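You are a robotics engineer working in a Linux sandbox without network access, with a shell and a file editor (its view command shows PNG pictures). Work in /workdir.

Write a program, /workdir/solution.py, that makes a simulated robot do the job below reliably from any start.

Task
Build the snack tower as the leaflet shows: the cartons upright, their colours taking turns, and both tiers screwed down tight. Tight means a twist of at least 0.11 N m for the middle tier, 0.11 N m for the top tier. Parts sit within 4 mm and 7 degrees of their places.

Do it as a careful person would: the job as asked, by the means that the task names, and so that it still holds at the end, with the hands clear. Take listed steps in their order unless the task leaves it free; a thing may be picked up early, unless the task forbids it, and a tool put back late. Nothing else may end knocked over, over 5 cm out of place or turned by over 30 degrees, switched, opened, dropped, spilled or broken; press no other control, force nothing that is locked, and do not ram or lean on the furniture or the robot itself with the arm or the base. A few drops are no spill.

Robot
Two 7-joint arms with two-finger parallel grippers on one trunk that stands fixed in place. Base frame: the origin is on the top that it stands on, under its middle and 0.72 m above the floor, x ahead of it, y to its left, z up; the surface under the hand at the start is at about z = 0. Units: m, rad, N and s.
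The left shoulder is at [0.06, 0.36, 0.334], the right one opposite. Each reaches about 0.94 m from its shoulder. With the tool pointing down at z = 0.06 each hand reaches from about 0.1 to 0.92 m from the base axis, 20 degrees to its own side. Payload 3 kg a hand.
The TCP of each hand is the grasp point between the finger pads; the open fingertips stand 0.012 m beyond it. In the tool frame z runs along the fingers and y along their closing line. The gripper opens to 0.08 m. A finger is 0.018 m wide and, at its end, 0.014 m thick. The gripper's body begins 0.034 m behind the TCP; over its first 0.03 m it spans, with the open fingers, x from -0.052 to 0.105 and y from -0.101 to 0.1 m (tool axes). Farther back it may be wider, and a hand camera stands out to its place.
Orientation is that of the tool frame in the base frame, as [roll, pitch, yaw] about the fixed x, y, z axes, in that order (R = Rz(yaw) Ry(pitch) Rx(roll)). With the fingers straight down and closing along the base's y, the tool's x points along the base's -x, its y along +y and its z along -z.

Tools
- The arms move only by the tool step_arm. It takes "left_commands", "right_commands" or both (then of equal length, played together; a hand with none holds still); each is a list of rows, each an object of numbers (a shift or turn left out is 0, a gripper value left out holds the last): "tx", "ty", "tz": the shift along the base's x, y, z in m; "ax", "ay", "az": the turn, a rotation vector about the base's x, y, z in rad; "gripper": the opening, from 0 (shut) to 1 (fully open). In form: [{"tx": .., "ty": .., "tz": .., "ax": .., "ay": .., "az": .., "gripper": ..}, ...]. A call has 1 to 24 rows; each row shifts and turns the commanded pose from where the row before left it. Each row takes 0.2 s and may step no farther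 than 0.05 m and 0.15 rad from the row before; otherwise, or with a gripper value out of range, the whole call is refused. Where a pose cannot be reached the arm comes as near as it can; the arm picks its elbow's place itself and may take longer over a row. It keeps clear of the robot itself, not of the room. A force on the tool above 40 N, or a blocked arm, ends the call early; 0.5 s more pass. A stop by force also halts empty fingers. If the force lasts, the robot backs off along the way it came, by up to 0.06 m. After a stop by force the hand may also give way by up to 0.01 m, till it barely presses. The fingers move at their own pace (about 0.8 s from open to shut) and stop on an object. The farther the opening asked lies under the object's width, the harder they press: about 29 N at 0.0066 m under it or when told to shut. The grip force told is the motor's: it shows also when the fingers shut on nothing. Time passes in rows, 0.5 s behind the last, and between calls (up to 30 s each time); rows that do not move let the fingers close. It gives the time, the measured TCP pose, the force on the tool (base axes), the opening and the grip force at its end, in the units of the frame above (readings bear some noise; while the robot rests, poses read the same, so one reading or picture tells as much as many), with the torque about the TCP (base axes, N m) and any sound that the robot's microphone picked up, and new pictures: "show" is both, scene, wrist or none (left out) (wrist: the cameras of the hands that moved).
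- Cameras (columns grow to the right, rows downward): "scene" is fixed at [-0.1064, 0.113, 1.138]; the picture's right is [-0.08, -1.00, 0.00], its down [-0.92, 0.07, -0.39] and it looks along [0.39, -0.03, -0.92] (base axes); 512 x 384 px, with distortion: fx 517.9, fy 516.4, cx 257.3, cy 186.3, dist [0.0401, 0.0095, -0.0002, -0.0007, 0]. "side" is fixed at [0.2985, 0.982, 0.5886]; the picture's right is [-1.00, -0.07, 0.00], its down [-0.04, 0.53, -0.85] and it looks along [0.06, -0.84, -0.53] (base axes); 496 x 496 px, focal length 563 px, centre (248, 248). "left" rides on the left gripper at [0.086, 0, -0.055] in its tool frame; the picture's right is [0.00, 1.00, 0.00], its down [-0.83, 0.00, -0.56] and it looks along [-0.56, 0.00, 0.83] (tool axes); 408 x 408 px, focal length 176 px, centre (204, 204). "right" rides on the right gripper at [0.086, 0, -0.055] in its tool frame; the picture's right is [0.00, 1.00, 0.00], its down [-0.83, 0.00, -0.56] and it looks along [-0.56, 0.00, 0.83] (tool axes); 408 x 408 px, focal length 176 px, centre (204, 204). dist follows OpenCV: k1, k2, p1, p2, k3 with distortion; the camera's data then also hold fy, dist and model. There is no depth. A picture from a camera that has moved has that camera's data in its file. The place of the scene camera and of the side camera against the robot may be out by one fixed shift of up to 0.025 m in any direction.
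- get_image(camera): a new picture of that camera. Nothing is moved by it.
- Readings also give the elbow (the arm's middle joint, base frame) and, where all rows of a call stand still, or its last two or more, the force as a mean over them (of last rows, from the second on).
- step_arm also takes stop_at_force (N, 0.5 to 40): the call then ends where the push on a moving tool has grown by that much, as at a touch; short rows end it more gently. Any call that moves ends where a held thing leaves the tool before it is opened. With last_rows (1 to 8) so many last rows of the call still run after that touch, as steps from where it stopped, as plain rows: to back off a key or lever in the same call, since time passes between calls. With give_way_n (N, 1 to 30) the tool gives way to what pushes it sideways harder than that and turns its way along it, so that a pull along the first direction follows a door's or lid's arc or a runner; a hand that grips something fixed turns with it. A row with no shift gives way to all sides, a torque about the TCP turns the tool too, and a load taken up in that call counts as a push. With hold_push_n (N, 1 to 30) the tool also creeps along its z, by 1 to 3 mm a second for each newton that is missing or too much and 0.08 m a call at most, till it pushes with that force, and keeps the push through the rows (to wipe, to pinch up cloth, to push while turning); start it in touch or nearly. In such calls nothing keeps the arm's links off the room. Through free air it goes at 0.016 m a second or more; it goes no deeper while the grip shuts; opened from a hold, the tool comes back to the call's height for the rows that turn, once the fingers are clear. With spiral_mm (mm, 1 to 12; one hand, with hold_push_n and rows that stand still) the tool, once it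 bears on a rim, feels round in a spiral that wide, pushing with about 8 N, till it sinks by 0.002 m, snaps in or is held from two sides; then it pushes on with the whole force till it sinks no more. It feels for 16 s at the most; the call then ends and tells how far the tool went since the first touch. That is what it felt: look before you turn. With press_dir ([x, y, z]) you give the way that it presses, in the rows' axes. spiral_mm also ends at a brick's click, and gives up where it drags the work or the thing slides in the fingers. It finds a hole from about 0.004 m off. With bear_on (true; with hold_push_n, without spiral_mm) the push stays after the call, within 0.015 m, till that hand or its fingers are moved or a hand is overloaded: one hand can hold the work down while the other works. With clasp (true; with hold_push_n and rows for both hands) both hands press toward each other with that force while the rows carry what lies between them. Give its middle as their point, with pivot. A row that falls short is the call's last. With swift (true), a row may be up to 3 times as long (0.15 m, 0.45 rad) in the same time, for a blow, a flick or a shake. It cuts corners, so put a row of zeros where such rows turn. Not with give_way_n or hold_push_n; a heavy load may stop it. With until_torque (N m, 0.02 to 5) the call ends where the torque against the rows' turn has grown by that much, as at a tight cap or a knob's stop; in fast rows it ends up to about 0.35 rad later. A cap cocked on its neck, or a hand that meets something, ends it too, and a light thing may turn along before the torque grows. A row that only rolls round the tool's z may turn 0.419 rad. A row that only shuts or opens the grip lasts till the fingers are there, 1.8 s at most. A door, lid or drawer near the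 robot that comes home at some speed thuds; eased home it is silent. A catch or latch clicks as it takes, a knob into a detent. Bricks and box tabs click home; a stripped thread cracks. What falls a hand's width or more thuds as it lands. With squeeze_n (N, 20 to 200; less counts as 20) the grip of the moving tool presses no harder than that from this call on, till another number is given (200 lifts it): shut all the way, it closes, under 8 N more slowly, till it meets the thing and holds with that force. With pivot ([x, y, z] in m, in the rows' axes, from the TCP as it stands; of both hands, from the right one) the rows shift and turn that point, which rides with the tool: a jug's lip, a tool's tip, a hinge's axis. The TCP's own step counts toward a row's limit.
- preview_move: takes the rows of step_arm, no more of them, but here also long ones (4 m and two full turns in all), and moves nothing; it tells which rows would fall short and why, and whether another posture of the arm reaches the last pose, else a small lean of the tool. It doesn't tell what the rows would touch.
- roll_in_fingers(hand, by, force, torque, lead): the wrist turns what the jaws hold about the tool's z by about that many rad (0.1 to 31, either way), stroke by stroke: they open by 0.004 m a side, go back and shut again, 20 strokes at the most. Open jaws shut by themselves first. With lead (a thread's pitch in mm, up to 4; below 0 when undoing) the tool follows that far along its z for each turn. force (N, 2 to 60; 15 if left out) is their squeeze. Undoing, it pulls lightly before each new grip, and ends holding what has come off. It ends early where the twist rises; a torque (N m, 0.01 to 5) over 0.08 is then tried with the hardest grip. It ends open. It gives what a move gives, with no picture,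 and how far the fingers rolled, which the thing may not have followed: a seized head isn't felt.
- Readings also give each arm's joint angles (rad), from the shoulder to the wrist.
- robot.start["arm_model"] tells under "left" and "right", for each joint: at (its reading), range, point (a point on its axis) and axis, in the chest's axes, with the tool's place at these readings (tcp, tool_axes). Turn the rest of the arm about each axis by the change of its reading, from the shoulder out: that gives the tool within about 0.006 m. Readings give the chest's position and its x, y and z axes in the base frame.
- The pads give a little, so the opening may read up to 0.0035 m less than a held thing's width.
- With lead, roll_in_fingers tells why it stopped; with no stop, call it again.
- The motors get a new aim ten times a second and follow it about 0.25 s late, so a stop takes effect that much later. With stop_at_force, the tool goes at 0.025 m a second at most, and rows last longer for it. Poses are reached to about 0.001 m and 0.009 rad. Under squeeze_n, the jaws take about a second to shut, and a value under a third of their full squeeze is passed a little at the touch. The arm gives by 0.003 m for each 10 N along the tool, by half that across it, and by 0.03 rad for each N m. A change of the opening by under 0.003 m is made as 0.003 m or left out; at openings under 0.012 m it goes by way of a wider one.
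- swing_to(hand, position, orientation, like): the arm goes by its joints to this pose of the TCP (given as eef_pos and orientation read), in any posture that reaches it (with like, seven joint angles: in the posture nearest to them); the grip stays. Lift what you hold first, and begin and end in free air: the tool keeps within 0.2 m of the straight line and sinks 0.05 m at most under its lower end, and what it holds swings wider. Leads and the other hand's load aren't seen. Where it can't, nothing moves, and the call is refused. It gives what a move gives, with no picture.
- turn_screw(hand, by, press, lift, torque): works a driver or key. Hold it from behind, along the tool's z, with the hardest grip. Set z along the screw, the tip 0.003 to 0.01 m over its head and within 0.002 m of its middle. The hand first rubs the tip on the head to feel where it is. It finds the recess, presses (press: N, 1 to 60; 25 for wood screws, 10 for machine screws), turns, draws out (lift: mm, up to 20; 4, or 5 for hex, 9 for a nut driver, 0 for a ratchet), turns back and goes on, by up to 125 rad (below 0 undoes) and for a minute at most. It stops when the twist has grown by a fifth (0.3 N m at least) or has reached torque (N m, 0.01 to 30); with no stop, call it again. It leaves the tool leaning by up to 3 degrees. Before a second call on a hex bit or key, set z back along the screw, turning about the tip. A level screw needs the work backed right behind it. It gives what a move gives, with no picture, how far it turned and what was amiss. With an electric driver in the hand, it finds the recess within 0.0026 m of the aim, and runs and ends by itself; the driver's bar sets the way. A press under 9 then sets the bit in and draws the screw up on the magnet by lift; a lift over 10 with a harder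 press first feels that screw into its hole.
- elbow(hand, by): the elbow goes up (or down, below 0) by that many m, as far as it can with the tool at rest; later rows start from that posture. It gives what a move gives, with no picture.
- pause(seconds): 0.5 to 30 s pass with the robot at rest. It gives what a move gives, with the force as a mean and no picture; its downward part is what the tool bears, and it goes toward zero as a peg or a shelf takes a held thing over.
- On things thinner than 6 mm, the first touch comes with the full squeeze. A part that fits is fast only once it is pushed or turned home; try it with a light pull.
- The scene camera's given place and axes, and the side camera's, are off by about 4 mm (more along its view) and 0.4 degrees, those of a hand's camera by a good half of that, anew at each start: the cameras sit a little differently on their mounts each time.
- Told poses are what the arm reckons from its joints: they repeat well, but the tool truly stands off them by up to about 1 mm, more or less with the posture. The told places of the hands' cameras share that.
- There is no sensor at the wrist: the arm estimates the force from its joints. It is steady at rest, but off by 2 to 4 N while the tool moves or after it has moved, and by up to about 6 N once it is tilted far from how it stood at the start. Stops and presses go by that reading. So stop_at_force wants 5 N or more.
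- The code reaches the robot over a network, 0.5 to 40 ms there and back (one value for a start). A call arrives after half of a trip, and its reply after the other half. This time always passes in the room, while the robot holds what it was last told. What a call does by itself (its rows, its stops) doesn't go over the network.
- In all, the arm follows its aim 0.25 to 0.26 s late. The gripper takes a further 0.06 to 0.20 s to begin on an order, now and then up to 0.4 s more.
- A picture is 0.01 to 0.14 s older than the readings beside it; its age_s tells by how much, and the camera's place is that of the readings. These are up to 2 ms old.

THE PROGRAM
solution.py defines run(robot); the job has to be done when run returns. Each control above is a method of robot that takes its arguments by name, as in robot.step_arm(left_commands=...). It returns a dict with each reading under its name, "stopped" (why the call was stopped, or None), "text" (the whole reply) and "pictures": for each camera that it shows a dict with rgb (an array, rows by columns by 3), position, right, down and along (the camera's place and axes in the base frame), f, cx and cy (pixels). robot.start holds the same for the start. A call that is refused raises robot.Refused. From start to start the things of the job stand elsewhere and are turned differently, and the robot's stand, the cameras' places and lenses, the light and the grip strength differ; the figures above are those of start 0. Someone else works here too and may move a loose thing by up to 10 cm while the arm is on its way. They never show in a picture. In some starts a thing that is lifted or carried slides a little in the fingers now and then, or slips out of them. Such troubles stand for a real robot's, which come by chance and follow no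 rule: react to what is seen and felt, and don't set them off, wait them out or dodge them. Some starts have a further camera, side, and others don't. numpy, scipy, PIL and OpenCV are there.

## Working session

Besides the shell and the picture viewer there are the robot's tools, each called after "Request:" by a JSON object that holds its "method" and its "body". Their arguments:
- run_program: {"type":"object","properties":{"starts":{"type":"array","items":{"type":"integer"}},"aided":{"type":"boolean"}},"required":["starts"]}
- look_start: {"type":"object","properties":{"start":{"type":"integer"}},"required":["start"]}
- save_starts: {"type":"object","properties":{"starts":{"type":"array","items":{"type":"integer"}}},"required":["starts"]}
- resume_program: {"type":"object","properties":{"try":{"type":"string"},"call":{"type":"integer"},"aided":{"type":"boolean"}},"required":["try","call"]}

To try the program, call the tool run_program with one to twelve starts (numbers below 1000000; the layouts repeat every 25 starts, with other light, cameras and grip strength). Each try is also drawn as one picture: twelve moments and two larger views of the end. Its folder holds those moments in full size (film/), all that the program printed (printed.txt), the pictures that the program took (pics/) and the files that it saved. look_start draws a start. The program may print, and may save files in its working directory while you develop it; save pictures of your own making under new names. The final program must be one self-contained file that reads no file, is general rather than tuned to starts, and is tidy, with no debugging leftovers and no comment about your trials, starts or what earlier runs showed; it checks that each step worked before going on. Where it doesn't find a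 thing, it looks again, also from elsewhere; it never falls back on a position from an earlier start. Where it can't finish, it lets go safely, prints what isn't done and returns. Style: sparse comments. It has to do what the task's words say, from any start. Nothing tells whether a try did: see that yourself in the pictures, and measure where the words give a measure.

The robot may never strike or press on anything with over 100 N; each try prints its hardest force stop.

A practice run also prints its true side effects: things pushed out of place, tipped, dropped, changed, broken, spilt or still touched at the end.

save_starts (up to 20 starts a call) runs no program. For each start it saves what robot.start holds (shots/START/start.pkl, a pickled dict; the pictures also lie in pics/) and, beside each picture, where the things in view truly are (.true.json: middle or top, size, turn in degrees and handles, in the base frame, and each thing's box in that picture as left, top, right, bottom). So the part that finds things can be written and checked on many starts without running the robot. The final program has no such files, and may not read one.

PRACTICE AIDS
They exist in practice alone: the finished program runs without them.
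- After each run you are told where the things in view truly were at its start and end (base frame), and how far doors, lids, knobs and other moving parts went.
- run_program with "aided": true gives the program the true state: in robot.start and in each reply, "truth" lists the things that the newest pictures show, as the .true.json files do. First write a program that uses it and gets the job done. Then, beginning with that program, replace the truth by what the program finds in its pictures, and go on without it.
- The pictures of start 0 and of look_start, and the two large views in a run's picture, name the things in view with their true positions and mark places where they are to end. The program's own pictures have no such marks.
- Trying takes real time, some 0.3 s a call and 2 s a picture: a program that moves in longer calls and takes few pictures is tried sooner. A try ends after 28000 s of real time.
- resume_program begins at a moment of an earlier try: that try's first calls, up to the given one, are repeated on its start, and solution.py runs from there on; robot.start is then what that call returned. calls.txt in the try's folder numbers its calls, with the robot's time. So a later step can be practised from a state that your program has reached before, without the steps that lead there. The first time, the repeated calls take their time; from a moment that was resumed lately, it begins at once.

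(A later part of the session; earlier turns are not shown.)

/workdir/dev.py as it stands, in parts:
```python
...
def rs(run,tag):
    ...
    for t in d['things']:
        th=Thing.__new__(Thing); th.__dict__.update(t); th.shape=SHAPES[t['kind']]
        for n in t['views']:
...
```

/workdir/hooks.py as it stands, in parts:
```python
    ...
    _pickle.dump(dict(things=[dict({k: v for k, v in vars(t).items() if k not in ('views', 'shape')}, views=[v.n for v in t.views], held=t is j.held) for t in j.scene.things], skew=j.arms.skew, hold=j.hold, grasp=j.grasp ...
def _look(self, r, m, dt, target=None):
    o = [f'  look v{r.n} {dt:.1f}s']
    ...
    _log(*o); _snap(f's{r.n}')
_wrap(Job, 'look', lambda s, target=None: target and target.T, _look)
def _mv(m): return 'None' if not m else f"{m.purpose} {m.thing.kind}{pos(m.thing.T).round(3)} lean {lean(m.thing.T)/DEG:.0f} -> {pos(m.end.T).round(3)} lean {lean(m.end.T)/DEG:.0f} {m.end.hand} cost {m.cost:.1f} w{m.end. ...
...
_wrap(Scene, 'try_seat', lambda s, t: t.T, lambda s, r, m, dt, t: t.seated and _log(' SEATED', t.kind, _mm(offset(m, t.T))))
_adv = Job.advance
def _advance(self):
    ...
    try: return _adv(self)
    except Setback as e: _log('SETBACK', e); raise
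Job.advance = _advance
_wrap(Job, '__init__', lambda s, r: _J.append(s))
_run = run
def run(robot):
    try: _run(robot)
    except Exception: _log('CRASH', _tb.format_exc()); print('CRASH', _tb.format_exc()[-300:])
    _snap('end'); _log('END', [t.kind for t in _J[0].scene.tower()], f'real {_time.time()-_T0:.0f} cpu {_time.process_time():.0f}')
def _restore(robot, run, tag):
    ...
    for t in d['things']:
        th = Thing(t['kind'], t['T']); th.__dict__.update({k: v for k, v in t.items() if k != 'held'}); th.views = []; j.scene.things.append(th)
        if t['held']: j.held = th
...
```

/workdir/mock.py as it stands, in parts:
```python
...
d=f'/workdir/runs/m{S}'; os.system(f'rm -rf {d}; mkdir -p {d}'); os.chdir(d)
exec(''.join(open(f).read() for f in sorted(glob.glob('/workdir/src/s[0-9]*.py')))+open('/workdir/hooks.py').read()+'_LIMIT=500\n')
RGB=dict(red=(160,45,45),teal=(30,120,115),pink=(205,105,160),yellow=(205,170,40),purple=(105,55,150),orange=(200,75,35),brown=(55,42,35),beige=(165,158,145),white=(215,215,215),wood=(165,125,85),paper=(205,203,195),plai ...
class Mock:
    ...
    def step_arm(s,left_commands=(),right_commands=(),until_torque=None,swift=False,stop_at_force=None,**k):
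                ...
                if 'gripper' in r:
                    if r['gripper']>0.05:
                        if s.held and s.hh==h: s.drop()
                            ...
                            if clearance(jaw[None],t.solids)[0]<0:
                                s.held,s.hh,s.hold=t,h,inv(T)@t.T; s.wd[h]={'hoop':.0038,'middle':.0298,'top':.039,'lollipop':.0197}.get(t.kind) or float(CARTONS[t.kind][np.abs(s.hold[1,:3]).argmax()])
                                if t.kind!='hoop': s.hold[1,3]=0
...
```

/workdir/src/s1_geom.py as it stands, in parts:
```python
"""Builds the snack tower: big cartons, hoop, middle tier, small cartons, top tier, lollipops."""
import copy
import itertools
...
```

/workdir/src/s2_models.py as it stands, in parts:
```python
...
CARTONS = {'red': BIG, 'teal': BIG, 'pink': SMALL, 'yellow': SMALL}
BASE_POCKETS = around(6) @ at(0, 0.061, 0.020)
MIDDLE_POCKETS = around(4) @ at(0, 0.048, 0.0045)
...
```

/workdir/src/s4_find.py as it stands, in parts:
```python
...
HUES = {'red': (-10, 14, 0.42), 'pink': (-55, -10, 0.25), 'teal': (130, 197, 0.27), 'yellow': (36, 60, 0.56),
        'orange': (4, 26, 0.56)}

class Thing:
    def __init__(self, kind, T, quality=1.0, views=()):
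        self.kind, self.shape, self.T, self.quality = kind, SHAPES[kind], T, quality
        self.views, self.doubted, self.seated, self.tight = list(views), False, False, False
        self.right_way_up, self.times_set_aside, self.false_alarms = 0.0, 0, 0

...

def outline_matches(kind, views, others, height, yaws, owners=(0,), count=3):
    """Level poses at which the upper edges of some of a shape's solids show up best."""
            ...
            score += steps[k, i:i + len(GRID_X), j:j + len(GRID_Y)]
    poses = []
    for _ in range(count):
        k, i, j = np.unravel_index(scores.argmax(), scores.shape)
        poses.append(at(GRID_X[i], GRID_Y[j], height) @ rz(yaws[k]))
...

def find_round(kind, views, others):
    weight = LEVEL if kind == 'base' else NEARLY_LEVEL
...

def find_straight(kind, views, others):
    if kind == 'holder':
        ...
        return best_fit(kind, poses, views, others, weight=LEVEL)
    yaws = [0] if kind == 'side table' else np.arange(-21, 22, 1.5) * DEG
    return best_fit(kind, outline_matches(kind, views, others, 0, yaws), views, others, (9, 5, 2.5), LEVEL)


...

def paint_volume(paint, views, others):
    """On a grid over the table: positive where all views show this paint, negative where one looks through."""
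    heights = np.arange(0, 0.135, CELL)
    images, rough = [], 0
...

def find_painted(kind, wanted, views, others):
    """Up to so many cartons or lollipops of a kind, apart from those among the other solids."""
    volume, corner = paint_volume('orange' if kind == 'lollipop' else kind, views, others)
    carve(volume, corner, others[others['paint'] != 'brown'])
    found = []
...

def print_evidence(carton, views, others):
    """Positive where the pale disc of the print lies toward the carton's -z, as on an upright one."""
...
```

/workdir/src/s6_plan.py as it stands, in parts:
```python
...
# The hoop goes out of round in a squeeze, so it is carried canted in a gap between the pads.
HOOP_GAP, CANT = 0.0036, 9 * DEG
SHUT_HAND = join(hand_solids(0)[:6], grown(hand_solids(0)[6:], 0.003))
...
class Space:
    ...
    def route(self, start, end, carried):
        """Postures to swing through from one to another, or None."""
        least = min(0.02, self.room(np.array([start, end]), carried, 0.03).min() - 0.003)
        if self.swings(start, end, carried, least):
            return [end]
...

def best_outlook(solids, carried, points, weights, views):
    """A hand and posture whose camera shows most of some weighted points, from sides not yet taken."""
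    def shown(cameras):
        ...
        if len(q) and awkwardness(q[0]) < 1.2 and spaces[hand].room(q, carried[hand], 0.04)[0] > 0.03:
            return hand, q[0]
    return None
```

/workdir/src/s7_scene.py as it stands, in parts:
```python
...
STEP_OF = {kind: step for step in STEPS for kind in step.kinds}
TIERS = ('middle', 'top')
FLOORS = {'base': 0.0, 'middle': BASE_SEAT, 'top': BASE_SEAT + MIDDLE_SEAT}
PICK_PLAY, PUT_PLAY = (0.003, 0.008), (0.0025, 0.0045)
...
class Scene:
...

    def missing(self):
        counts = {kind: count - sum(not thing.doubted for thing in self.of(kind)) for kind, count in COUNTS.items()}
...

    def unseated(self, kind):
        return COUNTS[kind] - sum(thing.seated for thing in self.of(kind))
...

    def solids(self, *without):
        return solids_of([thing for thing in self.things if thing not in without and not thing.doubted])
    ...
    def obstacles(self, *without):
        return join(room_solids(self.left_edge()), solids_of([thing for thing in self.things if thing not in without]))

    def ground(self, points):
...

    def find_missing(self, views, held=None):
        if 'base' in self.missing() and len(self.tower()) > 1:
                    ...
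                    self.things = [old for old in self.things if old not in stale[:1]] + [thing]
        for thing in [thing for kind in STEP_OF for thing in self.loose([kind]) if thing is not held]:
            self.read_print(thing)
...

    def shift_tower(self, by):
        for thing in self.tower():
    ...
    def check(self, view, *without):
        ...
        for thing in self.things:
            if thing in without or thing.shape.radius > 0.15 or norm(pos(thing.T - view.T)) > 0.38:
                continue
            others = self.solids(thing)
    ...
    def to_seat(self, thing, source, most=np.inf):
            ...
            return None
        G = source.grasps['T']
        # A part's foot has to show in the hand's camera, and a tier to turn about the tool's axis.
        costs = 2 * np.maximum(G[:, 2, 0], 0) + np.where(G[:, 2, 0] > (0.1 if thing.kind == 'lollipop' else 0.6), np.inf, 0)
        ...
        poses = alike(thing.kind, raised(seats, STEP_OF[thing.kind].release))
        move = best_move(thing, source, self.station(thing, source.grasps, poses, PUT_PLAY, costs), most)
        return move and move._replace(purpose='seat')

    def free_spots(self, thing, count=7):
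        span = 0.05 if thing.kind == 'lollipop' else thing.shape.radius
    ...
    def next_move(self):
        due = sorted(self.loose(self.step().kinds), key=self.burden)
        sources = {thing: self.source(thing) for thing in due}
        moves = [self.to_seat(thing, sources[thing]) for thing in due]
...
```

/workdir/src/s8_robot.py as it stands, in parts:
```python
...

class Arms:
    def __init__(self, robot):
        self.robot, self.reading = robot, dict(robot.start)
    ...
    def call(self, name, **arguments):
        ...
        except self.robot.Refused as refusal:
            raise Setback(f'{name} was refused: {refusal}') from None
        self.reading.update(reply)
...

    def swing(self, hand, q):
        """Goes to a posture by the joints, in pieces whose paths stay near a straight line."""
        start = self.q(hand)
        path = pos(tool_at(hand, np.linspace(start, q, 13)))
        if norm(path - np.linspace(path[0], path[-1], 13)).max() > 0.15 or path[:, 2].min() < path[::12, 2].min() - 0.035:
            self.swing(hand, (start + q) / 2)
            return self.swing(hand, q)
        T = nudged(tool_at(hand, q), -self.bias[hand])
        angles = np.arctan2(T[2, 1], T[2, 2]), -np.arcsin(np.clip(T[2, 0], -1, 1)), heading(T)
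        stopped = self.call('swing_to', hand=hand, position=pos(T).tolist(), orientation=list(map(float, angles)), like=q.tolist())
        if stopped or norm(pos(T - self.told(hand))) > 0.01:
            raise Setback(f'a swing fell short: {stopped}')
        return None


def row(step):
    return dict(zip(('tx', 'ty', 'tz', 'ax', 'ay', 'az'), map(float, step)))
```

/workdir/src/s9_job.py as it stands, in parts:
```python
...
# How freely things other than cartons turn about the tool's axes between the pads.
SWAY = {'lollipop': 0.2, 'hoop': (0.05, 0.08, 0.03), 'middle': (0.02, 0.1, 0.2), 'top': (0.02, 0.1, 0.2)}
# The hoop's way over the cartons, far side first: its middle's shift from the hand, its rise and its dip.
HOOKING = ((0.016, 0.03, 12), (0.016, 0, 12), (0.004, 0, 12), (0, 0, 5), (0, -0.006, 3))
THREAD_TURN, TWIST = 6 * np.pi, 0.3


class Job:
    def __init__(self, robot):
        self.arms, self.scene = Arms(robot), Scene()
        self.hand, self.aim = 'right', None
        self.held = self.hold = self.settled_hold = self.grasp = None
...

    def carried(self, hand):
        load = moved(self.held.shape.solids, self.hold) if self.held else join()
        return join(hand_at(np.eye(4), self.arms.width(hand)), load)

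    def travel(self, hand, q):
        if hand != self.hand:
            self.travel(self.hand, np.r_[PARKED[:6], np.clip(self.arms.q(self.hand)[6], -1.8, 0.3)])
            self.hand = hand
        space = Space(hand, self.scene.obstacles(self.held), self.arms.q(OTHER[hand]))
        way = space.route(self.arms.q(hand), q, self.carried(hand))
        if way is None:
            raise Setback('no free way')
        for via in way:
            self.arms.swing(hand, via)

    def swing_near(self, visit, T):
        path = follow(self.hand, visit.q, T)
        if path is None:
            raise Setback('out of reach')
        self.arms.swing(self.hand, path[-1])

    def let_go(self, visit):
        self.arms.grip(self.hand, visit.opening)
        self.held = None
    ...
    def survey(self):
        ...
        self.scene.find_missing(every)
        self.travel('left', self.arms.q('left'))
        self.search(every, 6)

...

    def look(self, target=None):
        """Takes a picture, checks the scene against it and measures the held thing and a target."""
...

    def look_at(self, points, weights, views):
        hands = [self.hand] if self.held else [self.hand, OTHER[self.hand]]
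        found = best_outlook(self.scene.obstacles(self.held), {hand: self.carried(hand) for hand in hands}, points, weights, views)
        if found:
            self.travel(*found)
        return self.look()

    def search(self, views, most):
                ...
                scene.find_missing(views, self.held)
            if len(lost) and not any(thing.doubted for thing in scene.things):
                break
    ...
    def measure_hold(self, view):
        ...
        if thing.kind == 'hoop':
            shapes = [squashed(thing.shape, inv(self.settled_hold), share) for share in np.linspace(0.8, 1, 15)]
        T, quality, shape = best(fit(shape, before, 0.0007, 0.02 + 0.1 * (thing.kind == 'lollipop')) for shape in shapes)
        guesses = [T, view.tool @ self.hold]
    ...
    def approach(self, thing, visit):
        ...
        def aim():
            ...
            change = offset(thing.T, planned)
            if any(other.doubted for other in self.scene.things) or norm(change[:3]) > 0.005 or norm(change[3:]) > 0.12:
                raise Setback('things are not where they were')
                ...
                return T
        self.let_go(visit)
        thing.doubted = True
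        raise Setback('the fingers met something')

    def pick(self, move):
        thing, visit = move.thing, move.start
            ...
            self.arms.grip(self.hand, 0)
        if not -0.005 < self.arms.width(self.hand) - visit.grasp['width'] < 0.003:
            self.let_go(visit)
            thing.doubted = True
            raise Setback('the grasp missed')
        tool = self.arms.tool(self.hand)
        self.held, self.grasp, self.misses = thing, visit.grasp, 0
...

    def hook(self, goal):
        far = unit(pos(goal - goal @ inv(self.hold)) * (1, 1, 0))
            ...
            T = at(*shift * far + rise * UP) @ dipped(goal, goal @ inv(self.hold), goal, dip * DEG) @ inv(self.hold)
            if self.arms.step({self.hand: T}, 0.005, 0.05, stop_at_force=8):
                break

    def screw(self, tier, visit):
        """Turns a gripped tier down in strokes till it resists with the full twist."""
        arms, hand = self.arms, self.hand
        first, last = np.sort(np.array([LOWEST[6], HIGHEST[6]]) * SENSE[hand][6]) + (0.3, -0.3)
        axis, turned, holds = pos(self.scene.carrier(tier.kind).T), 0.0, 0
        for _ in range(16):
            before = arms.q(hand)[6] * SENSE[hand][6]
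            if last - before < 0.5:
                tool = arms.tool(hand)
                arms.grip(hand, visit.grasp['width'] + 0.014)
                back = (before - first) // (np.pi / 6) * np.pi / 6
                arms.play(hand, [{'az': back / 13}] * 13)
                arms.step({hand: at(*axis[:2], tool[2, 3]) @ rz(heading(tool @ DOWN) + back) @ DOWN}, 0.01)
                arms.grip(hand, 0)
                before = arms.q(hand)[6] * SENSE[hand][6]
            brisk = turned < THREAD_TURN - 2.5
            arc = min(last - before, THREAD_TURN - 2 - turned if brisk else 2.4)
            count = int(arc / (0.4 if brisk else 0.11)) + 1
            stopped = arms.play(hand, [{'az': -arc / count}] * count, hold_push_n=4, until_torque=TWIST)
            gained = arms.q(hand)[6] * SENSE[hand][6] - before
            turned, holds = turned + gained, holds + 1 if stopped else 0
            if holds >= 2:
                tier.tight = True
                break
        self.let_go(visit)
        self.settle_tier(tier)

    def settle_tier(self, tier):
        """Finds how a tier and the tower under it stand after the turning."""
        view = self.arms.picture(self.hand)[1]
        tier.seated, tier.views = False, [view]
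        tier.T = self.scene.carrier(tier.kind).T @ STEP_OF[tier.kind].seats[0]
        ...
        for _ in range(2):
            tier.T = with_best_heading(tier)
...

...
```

View /workdir/start0/pics/000_scene.png

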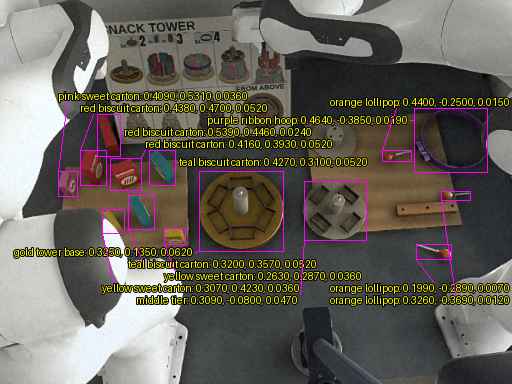

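```bash
cd /workdir && cp -r src src_ctx5
cat > /tmp/e1.py <<'E'
from ed import *
rep("HOOP_GAP, CANT = 0.0036, 9 * DEG","HOOP_GAP, CANT = 0.005, 14 * DEG")
# swing splitting
between("    def swing(self, hand, q):","\n\ndef row(",'''    def swing(self, hand, q):
        """Goes to a posture by the joints, in pieces that stay near a straight line and that the robot accepts."""
        start = self.q(hand)
        path = pos(tool_at(hand, np.linspace(start, q, 13)))
        bulge, sag = norm(path - np.linspace(path[0], path[-1], 13)).max(), path[::12, 2].min() - path[:, 2].min()
        if bulge < 0.15 and sag < 0.035:
            try:
                return self.swing_at_once(hand, q)
            except Refusal:
                if np.abs(q - start).max() < 0.25:
                    raise
        self.swing(hand, (start + q) / 2)
        return self.swing(hand, q)

    def swing_at_once(self, hand, q):
        T = nudged(tool_at(hand, q), -self.bias[hand])
        angles = np.array([np.arctan2(T[2, 1], T[2, 2]), -np.arcsin(np.clip(T[2, 0], -1, 1)), heading(T)])
        stopped = self.call('swing_to', hand=hand, position=pos(T).tolist(), orientation=angles.tolist(), like=q.tolist())
        if stopped or norm(pos(T - self.told(hand))) > 0.01:
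            raise Setback(f'a swing fell short: {stopped}')
''')
rep('''class Arms:
''','''class Refusal(Setback):
    """The robot did not take a call."""


class Arms:
''')
rep("raise Setback(f'{name} was refused: {refusal}') from None","raise Refusal(f'{name} was refused: {refusal}') from None")
# moving
between("    def carried(self, hand):","    def swing_near(",'''    def carried(self, hand):
        load = moved(self.held.shape.solids, self.hold) if self.held and hand == self.hand else join()
        return join(hand_at(np.eye(4), self.arms.width(hand)), load)

    def route(self, hand, q):
        space = Space(hand, self.scene.obstacles(self.held), self.arms.q(OTHER[hand]))
        way = space.route(self.arms.q(hand), q, self.carried(hand))
        if way is None:
            raise Setback('no free way')
        for via in way:
            self.arms.swing(hand, via)

    def park(self, hand):
        q = self.arms.q(hand)
        if np.abs(q - PARKED)[:6].max() > 0.15:
            self.route(hand, np.r_[PARKED[:6], np.clip(q[6], -1.8, 0.3)])

    def travel(self, hand, q):
        self.park(OTHER[hand])
        self.hand = hand
        self.route(hand, q)

''')
rep("        self.travel('left', self.arms.q('left'))\n","        self.park('right')\n")
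rep("self.hand, self.aim = 'right', None","self.hand, self.aim = 'left', None")
between("    def look(self, target=None):","    def look_at(",'''    def look(self, target=None, hand=None):
        """Takes a picture, checks the scene against it and measures the held thing and a target."""
        view = self.arms.picture(hand or self.hand)[1]
        if self.held:
            self.held.T = self.arms.tool(self.hand) @ self.hold
            if self.held.kind != 'lollipop':
                self.measure_hold(view)
                view.blockers = join(view.blockers, grown(self.held.solids, 0.002))
        if target:
            self.scene.refine(target, view)
        self.scene.check(view, self.held, target)
        return view

''')
rep("SWAY = {'lollipop': 0.2, 'hoop'","SWAY = {'hoop'")
rep("0.0007, 0.02 + 0.1 * (thing.kind == 'lollipop'))","0.0007, 0.02)")
rep('''def best_outlook(''','''def watch_postures(hand, solids, fingers, hole):
    """Two postures from which a hand's camera sees a stick over a hole closely, from sides well apart."""
    space, stick, found = Space(hand, solids), hole + np.outer([0.003, 0.015, 0.03, 0.045], UP), []
    far, rise, roll, high = mesh([0.11, 0.14, 0.18], np.array([28, 42]) * DEG, np.arange(8) * np.pi / 4, [0.28, 0.55])
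    for side in around(18):
        tools = at(*stick[1]) @ side @ ry(np.pi / 2 + rise) @ at(z=-far) @ rz(roll) @ rx(-high) @ inv(MOUNT)
        costs = 12 * far + 1.5 * tools[:, 2, 2] + 9 * (clearance(moved(fingers, tools), space.solids, 0.03) < 0.022)
        options = []
        for k in [k for k in np.argsort(costs)[:24] if costs[k] < 2.2]:
            eye = pos(tools[k] @ MOUNT)
            enter, leave = ray_spans(eye, stick - eye, grown(solids, 0.004 * (solids['paint'] != 'beige')))
            blocked = ((enter < leave) & (leave > 0) & (enter < 0.92)).any(1).sum()
            for q in postures(hand, tools[k])[:1] if blocked < 2 else []:
                options.append((costs[k] + blocked + awkwardness(q), q, side[:3, 0]))
        options.sort(key=lambda option: option[0])
        found += itertools.islice((option for option in options if space.room(option[1][None], fingers, 0.03)[0] > 0.02), 2)
    pairs = [(a[0] + b[0] + 4 * (a[2] @ b[2]) ** 2 + 0.3 * np.abs(a[1] - b[1]).max(), a[1], b[1])
             for a, b in itertools.combinations(found, 2) if abs(a[2] @ b[2]) < 0.8]
    return min(pairs, key=lambda pair: pair[0], default=[0])[1:]


def best_outlook(''')
rep('''        return join(room_solids(self.left_edge()), solids_of([thing for thing in self.things if thing not in without]))
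''','''        """What a hand has to keep clear of; lollipops in their holes give way a little."""
        things = [grown(thing.solids, -0.003 * (thing.seated and thing.kind == 'lollipop'))
                  for thing in self.things if thing not in without]
        return join(room_solids(self.left_edge()), *things)
''')
between("        G = source.grasps['T']\n        # A part's foot","        move = best_move(thing, source, self.station(thing, source.grasps, poses, PUT_PLAY",'''        G, poses = source.grasps['T'], alike(thing.kind, raised(seats, STEP_OF[thing.kind].release))
        if thing.kind in TIERS:
            costs = np.where(G[:, 2, 2] < -0.997, 0, np.inf)
        elif thing.kind == 'lollipop':
            # A hand keeps to its own side and begins with the far hole.
            leftward = poses[:, 1, :3] @ G[:, :3, 2].T + 100 * (poses[:, 1, 3:] - poses[:, 1, 3].mean())
            costs = np.array([leftward - leftward.min(), leftward.max() - leftward])
        else:
            # The foot has to show in the hand's camera.
            costs = 2 * np.maximum(G[:, 2, 0], 0) + np.where(G[:, 2, 0] > 0.6, np.inf, 0)
''')
rep('''    def hook(self, goal):''','''    def plant(self, move):
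        """Sets a lollipop's stick into its hole while the other hand watches."""
        arms, hand, watcher = self.arms, self.hand, OTHER[self.hand]
        lollipop, visit, top = move.thing, move.end, self.scene.carrier('lollipop')
        seat, self.aim = inv(top.T) @ visit.T, (hand, visit.tool)
        depth = HOLE_DEPTH - STEP_OF['lollipop'].release
        hole = seat @ at(z=depth - STICK)
        holder = arm_solids(hand, np.vstack([arms.q(hand), np.linspace(visit.q, visit.laden_hover, 3)]), SHUT_HAND).ravel()
        posts = watch_postures(watcher, join(self.scene.obstacles(lollipop), holder), self.carried(watcher), pos(top.T @ hole))
        if not len(posts):
            raise Setback('no place to watch from')

        def aim():
            goal = top.T @ seat @ rz(heading(inv(top.T @ seat) @ visit.tool @ self.hold)) @ inv(self.hold)
            change = offset(goal, visit.tool)
            if self.scene.in_doubt() or norm(change[:3]) > 0.007 or norm(change[3:]) > 0.2:
                raise Setback('things are not where they were')
            return goal

        self.route(watcher, posts[0])
        self.look(top, watcher)
        above = raised(aim(), depth + 0.013)
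        self.route(hand, visit.laden_hover)
        self.swing_near(visit, raised(above, 0.015))
        arms.step({hand: above}, 0.008)
        views = [self.view_of_hole(hole)]
        self.route(watcher, posts[1])
        views.append(self.view_of_hole(hole))
        self.misses += 1
        if not self.measure_stick(views):
            raise Setback('the stick is not to be seen')
        T = aim()
        for height in (0.009, 0.006, 0.004, 0.002):
            arms.step({hand: raised(T, depth + height)}, 0.005, 0.05)
        left = arms.feel(hand, raised(T, depth), T)
        views = [self.view_of_hole(hole)]
        if left > 0.004 or not self.measure_stick(views) or norm(pos(inv(top.T @ hole) @ lollipop.T @ at(z=depth - STICK))) > 0.005:
            arms.step({hand: above}, 0.008)
            raise Setback('the stick did not go in')
        lollipop.T, lollipop.views = raised(T @ self.hold, depth - HOLE_DEPTH), []
        self.let_go(visit)
        self.confirm_seat(lollipop, watcher)

    def view_of_hole(self, hole):
        """The other hand's view, shifted so that it shows a hole of the top tier just where the scene has it."""
        view, top = self.arms.picture(OTHER[self.hand])[1], self.scene.carrier('lollipop')
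        self.held.T = self.arms.tool(self.hand) @ self.hold
        T, quality = fit_pose(top.shape, top.T, [view], self.scene.solids(top), (6, 4, 2.5, 1.5, 1.5),
                              weight=spread_of(0.002, (0.005, 0.005, 0.03)))
        if quality < 0.3:
            top.doubted = True
            raise Setback('the top tier is not where it was')
        view.T, view.blockers = at(*pos((top.T - T) @ hole)) @ view.T, moved(view.blockers, np.eye(4))
        return view

    def measure_stick(self, views):
        """Finds how the lollipop has turned between the pads; tells whether the views show it."""
        lollipop, tool = self.held, self.arms.tool(self.hand)
        others, head = self.scene.solids(lollipop), at(*pos(self.hold))
        for spans in ((0,), (0, 5, -5), np.arange(-40, 41, 5)):
            skew, pitch = mesh(np.unique(np.clip(spans, -15, 15)) * DEG, np.array(spans) * DEG)
            guesses = tool @ self.hold @ rx(skew) @ ry(pitch)
            T, quality = max((fit_pose(lollipop.shape, T, views, others, (5, 3, 1.5, 1.5), weight=spread_of(0.002, 0.1))
                              for T in guesses), key=lambda fit: fit[1])
            if quality > 0.6:
                break
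        lollipop.quality = quality
        if quality > 0.35:
            lollipop.T, self.hold = T, inv(tool) @ T
        return quality > 0.35

    def confirm_seat(self, thing, hand):
        """Looks at a thing that was let go over its seat; the hoop, and what isn't seen there, is sought afresh."""
        if thing.kind != 'hoop':
            self.look(thing, hand)
            if not thing.doubted:
                self.scene.try_seat(thing)
        if not thing.seated:
            thing.doubted, thing.views = True, []

    def hook(self, goal):''')
rep('''        self.let_go(visit)
        self.look(thing)
        if not thing.doubted:
            self.scene.try_seat(thing)
''','''        self.let_go(visit)
        return self.confirm_seat(thing, self.hand) if carrier else self.look(thing)
''')
rep("any(other.doubted for other in self.scene.things)","self.scene.in_doubt()",0)
rep("any(thing.doubted for thing in scene.things)","scene.in_doubt()",0)
rep('''    def missing(self):''','''    def in_doubt(self):
        return [thing for thing in self.things if thing.doubted]

    def missing(self):''')
rep('''                self.put(move)
''','''                (self.plant if (move.purpose, move.thing.kind) == ('seat', 'lollipop') else self.put)(move)
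''')
E
python - <<'E'
import sys; sys.path.insert(0,'/workdir'); exec(open('/tmp/e1.py').read())
s=open('/workdir/hooks.py').read()
s=s.replace("def _look(self, r, m, dt, target=None):","def _look(self, r, m, dt, target=None, hand=None):").replace("lambda s, target=None: target and target.T","lambda s, target=None, hand=None: target and target.T")
s=s.replace("_adv = Job.advance","""_wrap(Job, 'measure_stick', lambda s, v: s.arms.tool(s.hand) @ s.hold, lambda s, r, m, dt, v: (_log(f"  stick {[x.n for x in v]} {dt:.1f}s q{s.held.quality:.2f} d{_mm(offset(s.held.T, m))} tip{_mm(pos((s.held.T - m) @ at(z=-STICK)))} shifts {[_mm(pos(x.T - x.tool @ MOUNT @ s.arms.skew[OTHER[s.hand]])) for x in v]} {_err(s.held)}"), [_snap(f's{x.n}') for x in v]))
_adv = Job.advance""",1)
open('/workdir/hooks.py','w').write(s)
s=open('/workdir/mock.py').read().replace("r['gripper']>0.05","r['gripper']>0.07").replace("'hoop':.0038","'hoop':.005")
open('/workdir/mock.py','w').write(s)
E
export OMP_NUM_THREADS=1; (timeout 560 python mock.py 1 & timeout 560 python mock.py 14; wait)
```

```text
14 0 left: ['hoop', 'middle', 'top', 'pink', 'pink', 'yellow', 'yellow', 'lollipop', 'lollipop', 'lollipop'] turned [0, 0] calls 980 setbacks 98 aside 0 push 0 ['HIT base'] 173s
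1 0 left: ['hoop', 'middle', 'top', 'pink', 'pink', 'yellow', 'yellow', 'lollipop', 'lollipop', 'lollipop'] turned [0, 0] calls 960 setbacks 96 aside 1 push 0 ['HIT base'] 263s
```

```bash
cd /workdir && ./lg.sh m14 "MOVE seat hoop" 24 v
```

```text
MOVE seat hoop[ 0.471 -0.431  0.008] lean 0 -> [0.343 0.005 0.107] lean 0 right cost 0.3 w2 tilt 0/0 [0.1s] real 26
   170 111 swin r dq 0.00 e(0.0 0.0 0.0) q[ 0.1  0.2 -0.3  2.4  0.2  0.5  1.8] z140.0 w57.0 
   171 112 step r n1 g18.0 e(0.0 0.0 0.0|0.0 0.0 0.0) F[0, 0, 0] Tz 0 z140.0 w18.0 
  look v61 0.2s hoop q0.88 d(-0.0 0.1 0.0|0.0 0.0 -0.0) err(0.0 0.1 -0.0) tilt 0.0/0;
   173 113 swin r dq 0.00 e(0.0 0.0 0.0) q[ 0.1  0.4 -0.3  2.4  0.3  0.4  1.7] z50.2 w18.0 
  look v62 0.1s hoop q0.87 d(-0.1 0.0 -0.0|0.0 0.0 -0.0) err(-0.0 0.1 -0.0) tilt 0.0/0;
   175 114 step r n11 by(-0.1 0.0 -25.0|0.0 -0.0 0.0) e(-0.0 -0.0 -0.0|0.0 -0.0 0.0) F[0, 0, 0] Tz 0 z25.2 w18.0 
   176 115 step r n1 g5.0 e(0.0 0.0 0.0|0.0 0.0 0.0) F[0, 0, 0] Tz 0 z25.2 w5.0 
   177 116 step r n1 g18.0 e(0.0 0.0 0.0|0.0 0.0 0.0) F[0, 0, 0] Tz 0 z25.2 w18.0 
   178 117 step r n3 by(0.0 0.0 25.0|0.0 0.0 0.0) e(-0.0 0.0 0.0|-0.0 -0.0 -0.0) F[0, 0, 0] Tz 0 z50.2 w18.0 
   179 118 swin r dq 0.00 e(0.0 0.0 0.0) q[ 0.1  0.2 -0.3  2.4  0.2  0.5  1.8] z140.0 w18.0 
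SETBACK the grasp missed
   180 119 swin r dq 0.00 e(0.0 0.0 0.0) q[-0.6  0.   0.6  2.4 -0.2  0.8 -0.6] z189.6 w18.0 
  look v63 0.2s
MOVE seat hoop[ 0.47  -0.431  0.008] lean 0 -> [0.343 0.005 0.107] lean 0 right cost 0.4 w2 tilt 0/0 [0.2s] real 27
   182 120 swin r dq 0.00 e(0.0 0.0 -0.0) q[ 0.2 -0.2 -0.3  2.9  0.   0.5 -1.1] z139.9 w18.0 
  look v64 0.2s hoop q0.86 d(0.0 -0.0 -0.0|0.0 0.0 2.0) err(-0.2 0.0 -0.2) tilt 0.0/0;
   184 121 swin r dq 0.00 e(0.0 0.0 0.0) q[ 0.4  0.2 -0.3  2.8  0.5  0.1 -1.4] z50.2 w18.0 
  look v65 0.2s hoop q0.85 d(0.1 0.0 0.1|0.0 0.0 -2.0) err(0.1 0.1 -0.1) tilt 0.0/0;
   186 122 step r n11 by(0.1 0.0 -24.9|-0.0 -0.0 0.0) e(-0.0 -0.0 -0.0|0.0 -0.0 0.0) F[0, 0, 0] Tz 0 z25.3 w18.0 
   187 123 step r n1 g5.0 e(0.0 0.0 0.0|0.0 0.0 0.0) F[0, 0, 0] Tz 0 z25.3 w5.0 
   188 124 step r n1 g18.0 e(0.0 0.0 0.0|0.0 0.0 0.0) F[0, 0, 0] Tz 0 z25.3 w18.0 
   189 125 step r n3 by(-0.0 -0.0 25.0|0.0 0.0 0.0) e(-0.0 -0.0 -0.0|0.0 -0.0 0.0) F[0, 0, 0] Tz 0 z50.3 w18.0 
   190 126 swin r dq 0.00 e(0.0 0.0 0.0) q[ 0.2 -0.2 -0.3  2.9  0.   0.5 -1.1] z139.9 w18.0 
```

```bash
cd /workdir && cat > /tmp/e2.py <<'E'
from ed import *
rep("if not -0.005 < self.arms.width(self.hand) - visit.grasp['width'] < 0.003:\n            self.let_go(visit)\n            thing.doubted = True\n            raise Setback('the grasp missed')\n","")
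rep('''        if thing.kind == 'hoop':
            self.arms.grip(self.hand, HOOP_GAP, squeeze=200)
        else:
            self.arms.grip(self.hand, 0)
                tool = self.arms.tool(self.hand)
''','''        self.close_on(thing, visit)
        tool = self.arms.tool(self.hand)
''')
rep('''    def pick(self, move):''','''    def close_on(self, thing, visit):
        gap = HOOP_GAP * (thing.kind == 'hoop')
        self.arms.grip(self.hand, gap, squeeze=200 if gap else 20)
        if not -0.005 < self.arms.width(self.hand) - max(visit.grasp['width'], gap) < 0.003:
            thing.doubted, thing.seated = True, False
            self.let_go(visit)
            raise Setback('the grasp missed')

    def pick(self, move):''')
rep("np.linspace(0.8, 1, 15)","np.linspace(0.68, 1, 21)")
rep('''            if self.arms.step({self.hand: T}, 0.005, 0.05, stop_at_force=8):
                break
''','''            stopped = self.arms.step({self.hand: T}, 0.005, 0.05, stop_at_force=8)
            if stopped and SLIPPED not in stopped:
                break
''')
rep("THREAD_TURN, TWIST = 6 * np.pi, 0.3\n","THREAD_TURN, TWIST = 6 * np.pi, 0.3\nSLIPPED = 'left the tool'\n")
between("    def screw(self, tier, visit):","    def push(self, move):",'''    def screw(self, tier, visit):
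        """Turns a gripped tier down in strokes till it resists with the full twist."""
        arms, hand, sense = self.arms, self.hand, SENSE[self.hand][6]
        first, last = np.sort(np.array([LOWEST[6], HIGHEST[6]]) * sense) + (0.3, -0.3)
        down, holds = pos(self.scene.carrier(tier.kind).T @ STEP_OF[tier.kind].seats[0] @ visit.grasp['T']), 0
        for _ in range(14):
            if last - arms.q(hand)[6] * sense < 0.5:
                tool, back = arms.tool(hand), (arms.q(hand)[6] * sense - first) // (np.pi / 6) * np.pi / 6
                arms.grip(hand, visit.grasp['width'] + 0.014)
                arms.play(hand, [{'az': back / 13}] * 13)
                arms.step({hand: at(*down[:2], tool[2, 3]) @ rz(heading(tool @ DOWN) + back) @ DOWN}, 0.01)
                self.close_on(tier, visit)
            before, brisk = arms.q(hand)[6] * sense, tier.turned < THREAD_TURN - 2.5
            arc = min(last - before, THREAD_TURN - 2 - tier.turned if brisk else 2.4)
            count = int(arc / (0.4 if brisk else 0.11)) + 1
            stopped = arms.play(hand, [{'az': -arc / count}] * count, hold_push_n=4, until_torque=TWIST)
            tier.turned += arms.q(hand)[6] * sense - before
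            holds = holds + 1 if 'torque' in str(stopped) else 0
            if holds == 2:
                tier.tight = tier.turned > THREAD_TURN - 4 or arms.tool(hand)[2, 3] < down[2] + 0.0015
                if tier.tight:
                    break
                # Resistance before the thread's end: ease the tier back so that it rights itself.
                arms.play(hand, [{'az': 0.1}] * 3)
                holds = 0
        self.let_go(visit)
        self.scene.settle_tier(tier, arms.picture(hand)[1])

    def tighten(self, move):
        self.approach(move.thing, move.start)
        self.close_on(move.thing, move.start)
        self.screw(move.thing, move.start)

''')
rep('''    def shift_tower(self, by):''','''    def settle_tier(self, tier, view):
        """Finds how a tier and the tower under it are turned after the screwing."""
        seat = STEP_OF[tier.kind].seats[0]
        tier.seated, tier.views, tier.T = False, [view], self.carrier(tier.kind).T @ seat
        self.find_tower([view], self.of('base')[0].T @ rz(np.arange(-40, 11, 5) * DEG))
        for _ in range(2):
            tier.T = with_best_heading(tier)
            self.refine(tier, view)
        tier.seated, tier.T = True, placed(level(tier.T), pos(self.carrier(tier.kind).T @ seat))

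    def shift_tower(self, by):''')
between("    def advance(self):","",'''    def set_down(self):
        """Lowers the held thing, however it hangs, till it touches, if possible at a free spot, and lets go."""
        arms, hand = self.arms, self.hand
        tools = at(*self.scene.free_spots(self.held)[0][0] + 0.2 * UP) @ around(8) @ DOWN @ at(*-pos(self.hold)[:2])
        options = np.concatenate([postures(hand, T)[:1] for T in tools])
        with contextlib.suppress(Setback):
            self.travel(hand, min(options, key=awkwardness, default=arms.q(hand)))
        tool = arms.tool(hand)
        arms.feel(hand, tool, raised(tool, 0.025 - tool[2, 3]))
        arms.grip(hand, arms.width(hand) + 0.015)
        self.lose_held()
        arms.step({hand: tool}, 0.02)

    def advance(self):
        """Does the next piece of work; tells whether there was any that could be done."""
        scene = self.scene
        if scene.in_doubt():
            self.search([], 9)
            return True
        if self.held:
            move = self.plan_put(seat=self.misses < 7)
            if not move:
                self.set_down()
            elif (move.purpose, move.thing.kind) == ('seat', 'lollipop'):
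                self.plant(move)
            else:
                self.put(move)
            return True
        if not (scene.due() and scene.of('base')):
            self.search([], 14)
        move = scene.due() and scene.of('base') and scene.next_move()
        if move:
            {'push': self.push, 'tighten': self.tighten}.get(move.purpose, self.pick)(move)
        return bool(move)

    def build(self):
        scene, stalls = self.scene, 0
        self.survey()
        for _ in range(MOST_MOVES):
            if stalls > 3 or not (scene.step() or scene.in_doubt()):
                break
            try:
                if not self.advance():
                    stalls += 1
                    scene.start_afresh()
            except Setback as setback:
                scene.mishaps += [self.aim] if self.aim else []
                if self.held and (SLIPPED in str(setback) or self.arms.width(self.hand) < self.grasp['width'] - 0.008):
                    self.lose_held()

    def finish(self):
        with contextlib.suppress(Setback):
            if self.held:
                self.set_down()
        for hand in (self.hand, OTHER[self.hand]):
            with contextlib.suppress(Setback):
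                self.park(hand)
        left = [f'{self.scene.undone(kind)} x {NAMES.get(kind, kind)}' for kind in STEP_OF if self.scene.undone(kind)]
        print('Not done: ' + ', '.join(left) if left else 'The snack tower is built.')


def run(robot):
    job = Job(robot)
    try:
        job.build()
    except Exception as error:
        print(f'The work had to stop: {error!r}')
    job.finish()
''')
rep("SLIPPED = 'left the tool'\n","""SLIPPED = 'left the tool'
MOST_MOVES = 150
NAMES = {**{kind: f'{kind} carton' for kind in CARTONS}, **{kind: f'{kind} tier (screwed tight)' for kind in TIERS}}
""")
rep('''        self.park('right')
        self.search(every, 6)
''','''        with contextlib.suppress(Setback):
            self.park('right')
            self.search(every, 4)
''')
between("    def unseated(self, kind):","    def solids(self, *without):",'''    def undone(self, kind):
        return COUNTS[kind] - sum(thing.seated and thing.tight for thing in self.of(kind))

    def step(self):
        return next((step for step in STEPS if any(map(self.undone, step.kinds))), None)

    def due(self):
        return [thing for thing in self.of(*self.step().kinds) if not (thing.seated and thing.tight)] if self.step() else []

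    def start_afresh(self):
        self.mishaps = []
        for thing in self.things:
            thing.times_set_aside = 0
        for thing in self.due():
            thing.doubted, thing.views = True, []

''')
rep("self.views, self.doubted, self.seated, self.tight = list(views), False, False, False\n        self.right_way_up, self.times_set_aside, self.false_alarms = 0.0, 0, 0",
    "self.views, self.doubted, self.seated, self.tight = list(views), False, False, kind not in TIERS\n        self.right_way_up, self.turned, self.times_set_aside, self.false_alarms = 0.0, 0.0, 0, 0")
rep("TIERS = ('middle', 'top')\n","")
rep("BASE_POCKETS = around","TIERS = ('middle', 'top')\nBASE_POCKETS = around")
rep('''        due = sorted(self.loose(self.step().kinds), key=self.burden)
''','''        due = sorted(self.due(), key=self.burden)
        if due[0].seated:
            return self.regrip(due[0])
''')
rep('''    def free_spots(self''','''    def regrip(self, tier):
        grasps = GRASPS[tier.kind][GRASPS[tier.kind]['T'][:, 2, 2] < -0.997]
        station = self.station(tier, grasps, alike(tier.kind, tier.T), PICK_PLAY)
        move = best_move(tier, station, station)
        return move and move._replace(purpose='tighten')

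    def free_spots(self''')
rep('''            if thing in without or thing.shape.radius > 0.15 or norm(pos(thing.T - view.T)) > 0.38:
''','''            lost = thing.doubted and not thing.views
            if lost or thing in without or thing.shape.radius > 0.15 or norm(pos(thing.T - view.T)) > 0.38:
''')
between("    def find_missing(self, views, held=None):","        for thing in [thing for kind in STEP_OF",'''    def candidates(self, kind, wanted, views):
        others, height = self.solids(), 0.07 * (1 + sum(thing.kind in FLOORS for thing in self.tower()))
        if kind in CARTONS or kind == 'lollipop':
            return find_painted(kind, wanted, views, others, max(height, 0.14))
        if kind == 'hoop':
            return [find_hoop(views, others, self.free_seats(kind))]
        return [(find_round if kind in FLOORS else find_straight)(kind, views, others)]

    def find_missing(self, views, held=None):
        if len(self.tower()) > 1 and any(thing.doubted and thing.kind in FLOORS for thing in self.tower()):
            self.find_tower(views, outline_matches('base', views, join(), 0, [0], count=1)[0] @ around(60))
        for kind, wanted in self.missing().items():
            for thing in self.candidates(kind, wanted, views):
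                if thing.quality > (0.45 if thing.shape.radius < 0.15 else 0.25):
                    stale = sorted((old for old in self.of(kind) if old.doubted), key=lambda old: norm(pos(old.T - thing.T)))
                    for old in stale[:1]:
                        thing.times_set_aside = old.times_set_aside
                        thing.false_alarms = (old.false_alarms + 1) * (norm(pos(old.T - thing.T)) < 0.005)
                    self.things = [old for old in self.things if old not in stale[:1]] + [thing]
''')
rep("def paint_volume(paint, views, others):","def paint_volume(paint, views, others, height):")
rep("heights = np.arange(0, 0.135, CELL)","heights = np.arange(0, height, CELL)")
rep("def find_painted(kind, wanted, views, others):","def find_painted(kind, wanted, views, others, height):")
rep("else kind, views, others)\n    carve","else kind, views, others, height)\n    carve")
rep("'orange': (4, 26, 0.56)}","'orange': (4, 26, 0.56), 'purple': (250, 296, 0.3)}")
rep('''def print_evidence(''','''def find_hoop(views, others, seats):
    """The hoop lying flat, on its seat, or at any slant along a circle through three spots of its paint."""
    found = [find_round('hoop', views, others)]
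    if found[0].quality < 0.6:
        volume, corner = paint_volume('purple', views, others, 0.16)
        spots = np.vstack([np.argwhere(volume > 0.2), np.zeros((1, 3))]) * CELL + corner
        a, b, c = spots[np.random.default_rng(0).integers(len(spots), size=(3, 6000))]
        u, v, n = a - c, b - c, cross(a - c, b - c)
        centres = c + cross(dot(u, u)[:, None] * v - dot(v, v)[:, None] * u, n) / (2 * dot(n, n)[:, None] + 1e-12)
        n = unit(n * np.sign(n[:, 2:]))
        poses = at(*centres.T) @ rz(np.arctan2(n[:, 1], n[:, 0])) @ ry(np.arccos(np.minimum(n[:, 2], 1))) @ at(z=-HOOP_HEIGHT / 2)
        ring = (around(30)[:, None, :3, 0] * HOOP_RADIUS + np.outer([0.2, 0.8], UP) * HOOP_HEIGHT).reshape(-1, 3)
        scores = in_volume(volume, corner, apply(poses, ring)).mean(1)
        found += [fit_round('hoop', T, views, others, LOOSE) for T in [*seats[:1], *poses[np.argsort(-scores)[:3]]]]
    return max(found, key=lambda thing: thing.quality)


def print_evidence(''')
between("def find_round(kind, views, others):","def find_straight(",'''def fit_round(kind, T, views, others, weight):
    thing = Thing(kind, T, views=best_views(views, pos(T), 5))
    for windows in ((4, 2.5), (2.5, 1.5, 1.5)):
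        thing = best_fit(kind, [with_best_heading(thing)], views, others, windows, weight)
    return thing


def find_round(kind, views, others):
    found = []
    for T in outline_matches(kind, views, others, 0 if kind == 'base' else BOARD, [0], range(24 if kind == 'hoop' else 1)):
        found.append(fit_round(kind, T, views, others, LEVEL if kind == 'base' else NEARLY_LEVEL))
        if found[-1].quality > 0.6:
            break
    return max(found, key=lambda thing: thing.quality)


''')
rep('''    yaws = [0] if kind == 'side table' else np.arange(-21, 22, 1.5) * DEG
    return best_fit(kind, outline_matches(kind, views, others, 0, yaws), views, others, (9, 5, 2.5), LEVEL)
''','''    if kind == 'side table':
        poses = outline_matches(kind, views, others, 0, [0], least_y=0.4)
    else:
        poses = outline_matches(kind, views, others, 0, np.arange(-21, 22, 1.5) * DEG)
    return best_fit(kind, poses, views, others, (9, 5, 2.5), LEVEL)
''')
rep("owners=(0,), count=3):","owners=(0,), count=3, least_y=-1):")
rep('''    poses = []
    for _ in range(count):
        k, i, j''','''    scores[..., GRID_Y < least_y], poses = -1e9, []
    for _ in range(count):
        k, i, j''')
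rep("        least = min(0.02, self.room(np.array([start, end]), carried, 0.03).min() - 0.003)\n",
    "        room = self.room(np.array([start, end]), carried, 0.023).min()\n        least = room - min(0.003, abs(room) / 2)\n")
rep('''        way = space.route(self.arms.q(hand), q, self.carried(hand))
''','''        if space.room(self.arms.q(hand)[None], self.carried(hand))[0] < 0.002:
            self.arms.step({hand: raised(self.arms.tool(hand), 0.04)}, 0.01)
        way = space.route(self.arms.q(hand), q, self.carried(hand))
''')
rep('''        found = best_outlook(self.scene.obstacles(self.held), {hand: self.carried(hand) for hand in hands}, points, weights, views)
        if found:
            self.travel(*found)
        return self.look()
''','''        options = outlooks(self.scene.obstacles(self.held), {hand: self.carried(hand) for hand in hands}, points, weights, views)
        for hand, q in itertools.islice(options, 4):
            with contextlib.suppress(Refusal):
                self.travel(hand, q)
                break
        return self.look()
''')
rep("raise Setback('no free way')","raise Refusal('no free way')")
rep('"""The robot did not take a call."""','"""A move could not be begun."""')
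rep('''def best_outlook(solids, carried, points, weights, views):
    """A hand and posture whose camera shows most of some weighted points, from sides not yet taken."""''','''def outlooks(solids, carried, points, weights, views):
    """Hands and postures, best first, whose cameras show most of some weighted points from sides not yet taken."""''')
rep("            return hand, q[0]\n    return None","            yield hand, q[0]")
E
python - <<'E'
import sys; sys.path.insert(0,'/workdir'); exec(open('/tmp/e2.py').read())
s=open('/workdir/hooks.py').read()
s=s.replace("    except Setback as e: _log('SETBACK', e); raise\n","    except Setback as e: _log('SETBACK', e); raise\n_bld = Job.build\ndef _build(self):\n    try: _bld(self)\n    except Exception: _log('CRASH', _tb.format_exc()); raise\nJob.build = _build\n")
s=s.replace("th.__dict__.update({k: v for k, v in t.items() if k != 'held'});","th.__dict__.update({k: v for k, v in t.items() if k != 'held'}); th.tight |= th.kind not in TIERS;")
open('/workdir/hooks.py','w').write(s)
s=open('/workdir/dev.py').read().replace("th.shape=SHAPES[t['kind']]","th.shape=SHAPES[t['kind']]; th.tight|=th.kind not in TIERS")
open('/workdir/dev.py','w').write(s)
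import pickle,glob
print(sorted(round(T[1,3],3) for f in glob.glob('worlds/*.pkl') for k,T in pickle.load(open(f,'rb')) if k=='side table'))
E
export OMP_NUM_THREADS=1; (timeout 560 python mock.py 1 & timeout 560 python mock.py 14; wait)
```

```text
The work had to stop: NameError("name 'contextlib' is not defined")
CRASH Traceback (most recent call last):
  File "<string>", line 2256, in run
  File "<string>", line 2188, in run
  File "<string>", line 2172, in finish
NameError: name 'contextlib' is not defined. Did you forget to import 'contextlib'?

14 0 left: ['hoop', 'middle', 'top', 'teal', 'teal', 'teal', 'red', 'red', 'red', 'pink', 'pink', 'yellow', 'yellow', 'lollipop', 'lollipop', 'lollipop'] turned [0, 0] calls 7 setbacks 0 aside 0 push 0 [] 12s
The work had to stop: NameError("name 'contextlib' is not defined")
CRASH Traceback (most recent call last):
  File "<string>", line 2256, in run
  File "<string>", line 2188, in run
  File "<string>", line 2172, in finish
NameError: name 'contextlib' is not defined. Did you forget to import 'contextlib'?

1 0 left: ['hoop', 'middle', 'top', 'teal', 'teal', 'teal', 'red', 'red', 'red', 'pink', 'pink', 'yellow', 'yellow', 'lollipop', 'lollipop', 'lollipop'] turned [0, 0] calls 7 setbacks 0 aside 0 push 0 [] 14sTraceback (most recent call last):
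  File "<stdin>", line 9, in <module>
  File "<stdin>", line 9, in <genexpr>
ValueError: too many values to unpack (expected 2)
```

```bash
cd /workdir && sed -i 's/^import copy$/import contextlib\nimport copy/' src/s1_geom.py && python - <<'E'
import pickle,glob
print([(s,round(T[1,3],3)) for s in range(25) for f in glob.glob(f'worlds/{s}.pkl') for k,T in pickle.load(open(f,'rb')) if k=='side table'])
E
export OMP_NUM_THREADS=1; (timeout 560 python mock.py 1 & timeout 560 python mock.py 14; wait)
```

```text
[(0, np.float64(0.706)), (1, np.float64(0.509)), (2, np.float64(0.51)), (3, np.float64(0.661)), (4, np.float64(0.704)), (5, np.float64(0.611)), (6, np.float64(0.509)), (7, np.float64(0.51)), (8, np.float64(0.609)), (9, np.float64(0.605)), (10, np.float64(0.507)), (11, np.float64(0.609)), (12, np.float64(0.709)), (13, np.float64(0.706)), (14, np.float64(0.61)), (15, np.float64(0.71)), (16, np.float64(0.606)), (17, np.float64(0.609)), (18, np.float64(0.509)), (19, np.float64(0.658)), (20, np.float64(0.605)), (21, np.float64(0.654)), (23, np.float64(0.706))]
The snack tower is built.
14 0 left: [] turned [19, 19] calls 384 setbacks 1 aside 0 push 1 ['HIT base', 'HIT middle', 'HIT top', 'HIT carton board'] 58s
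The snack tower is built.
1 0 left: [] turned [19, 19] calls 387 setbacks 10 aside 1 push 3 ['HIT base', 'HIT parts board', 'HIT middle', 'HIT top'] 67s
```

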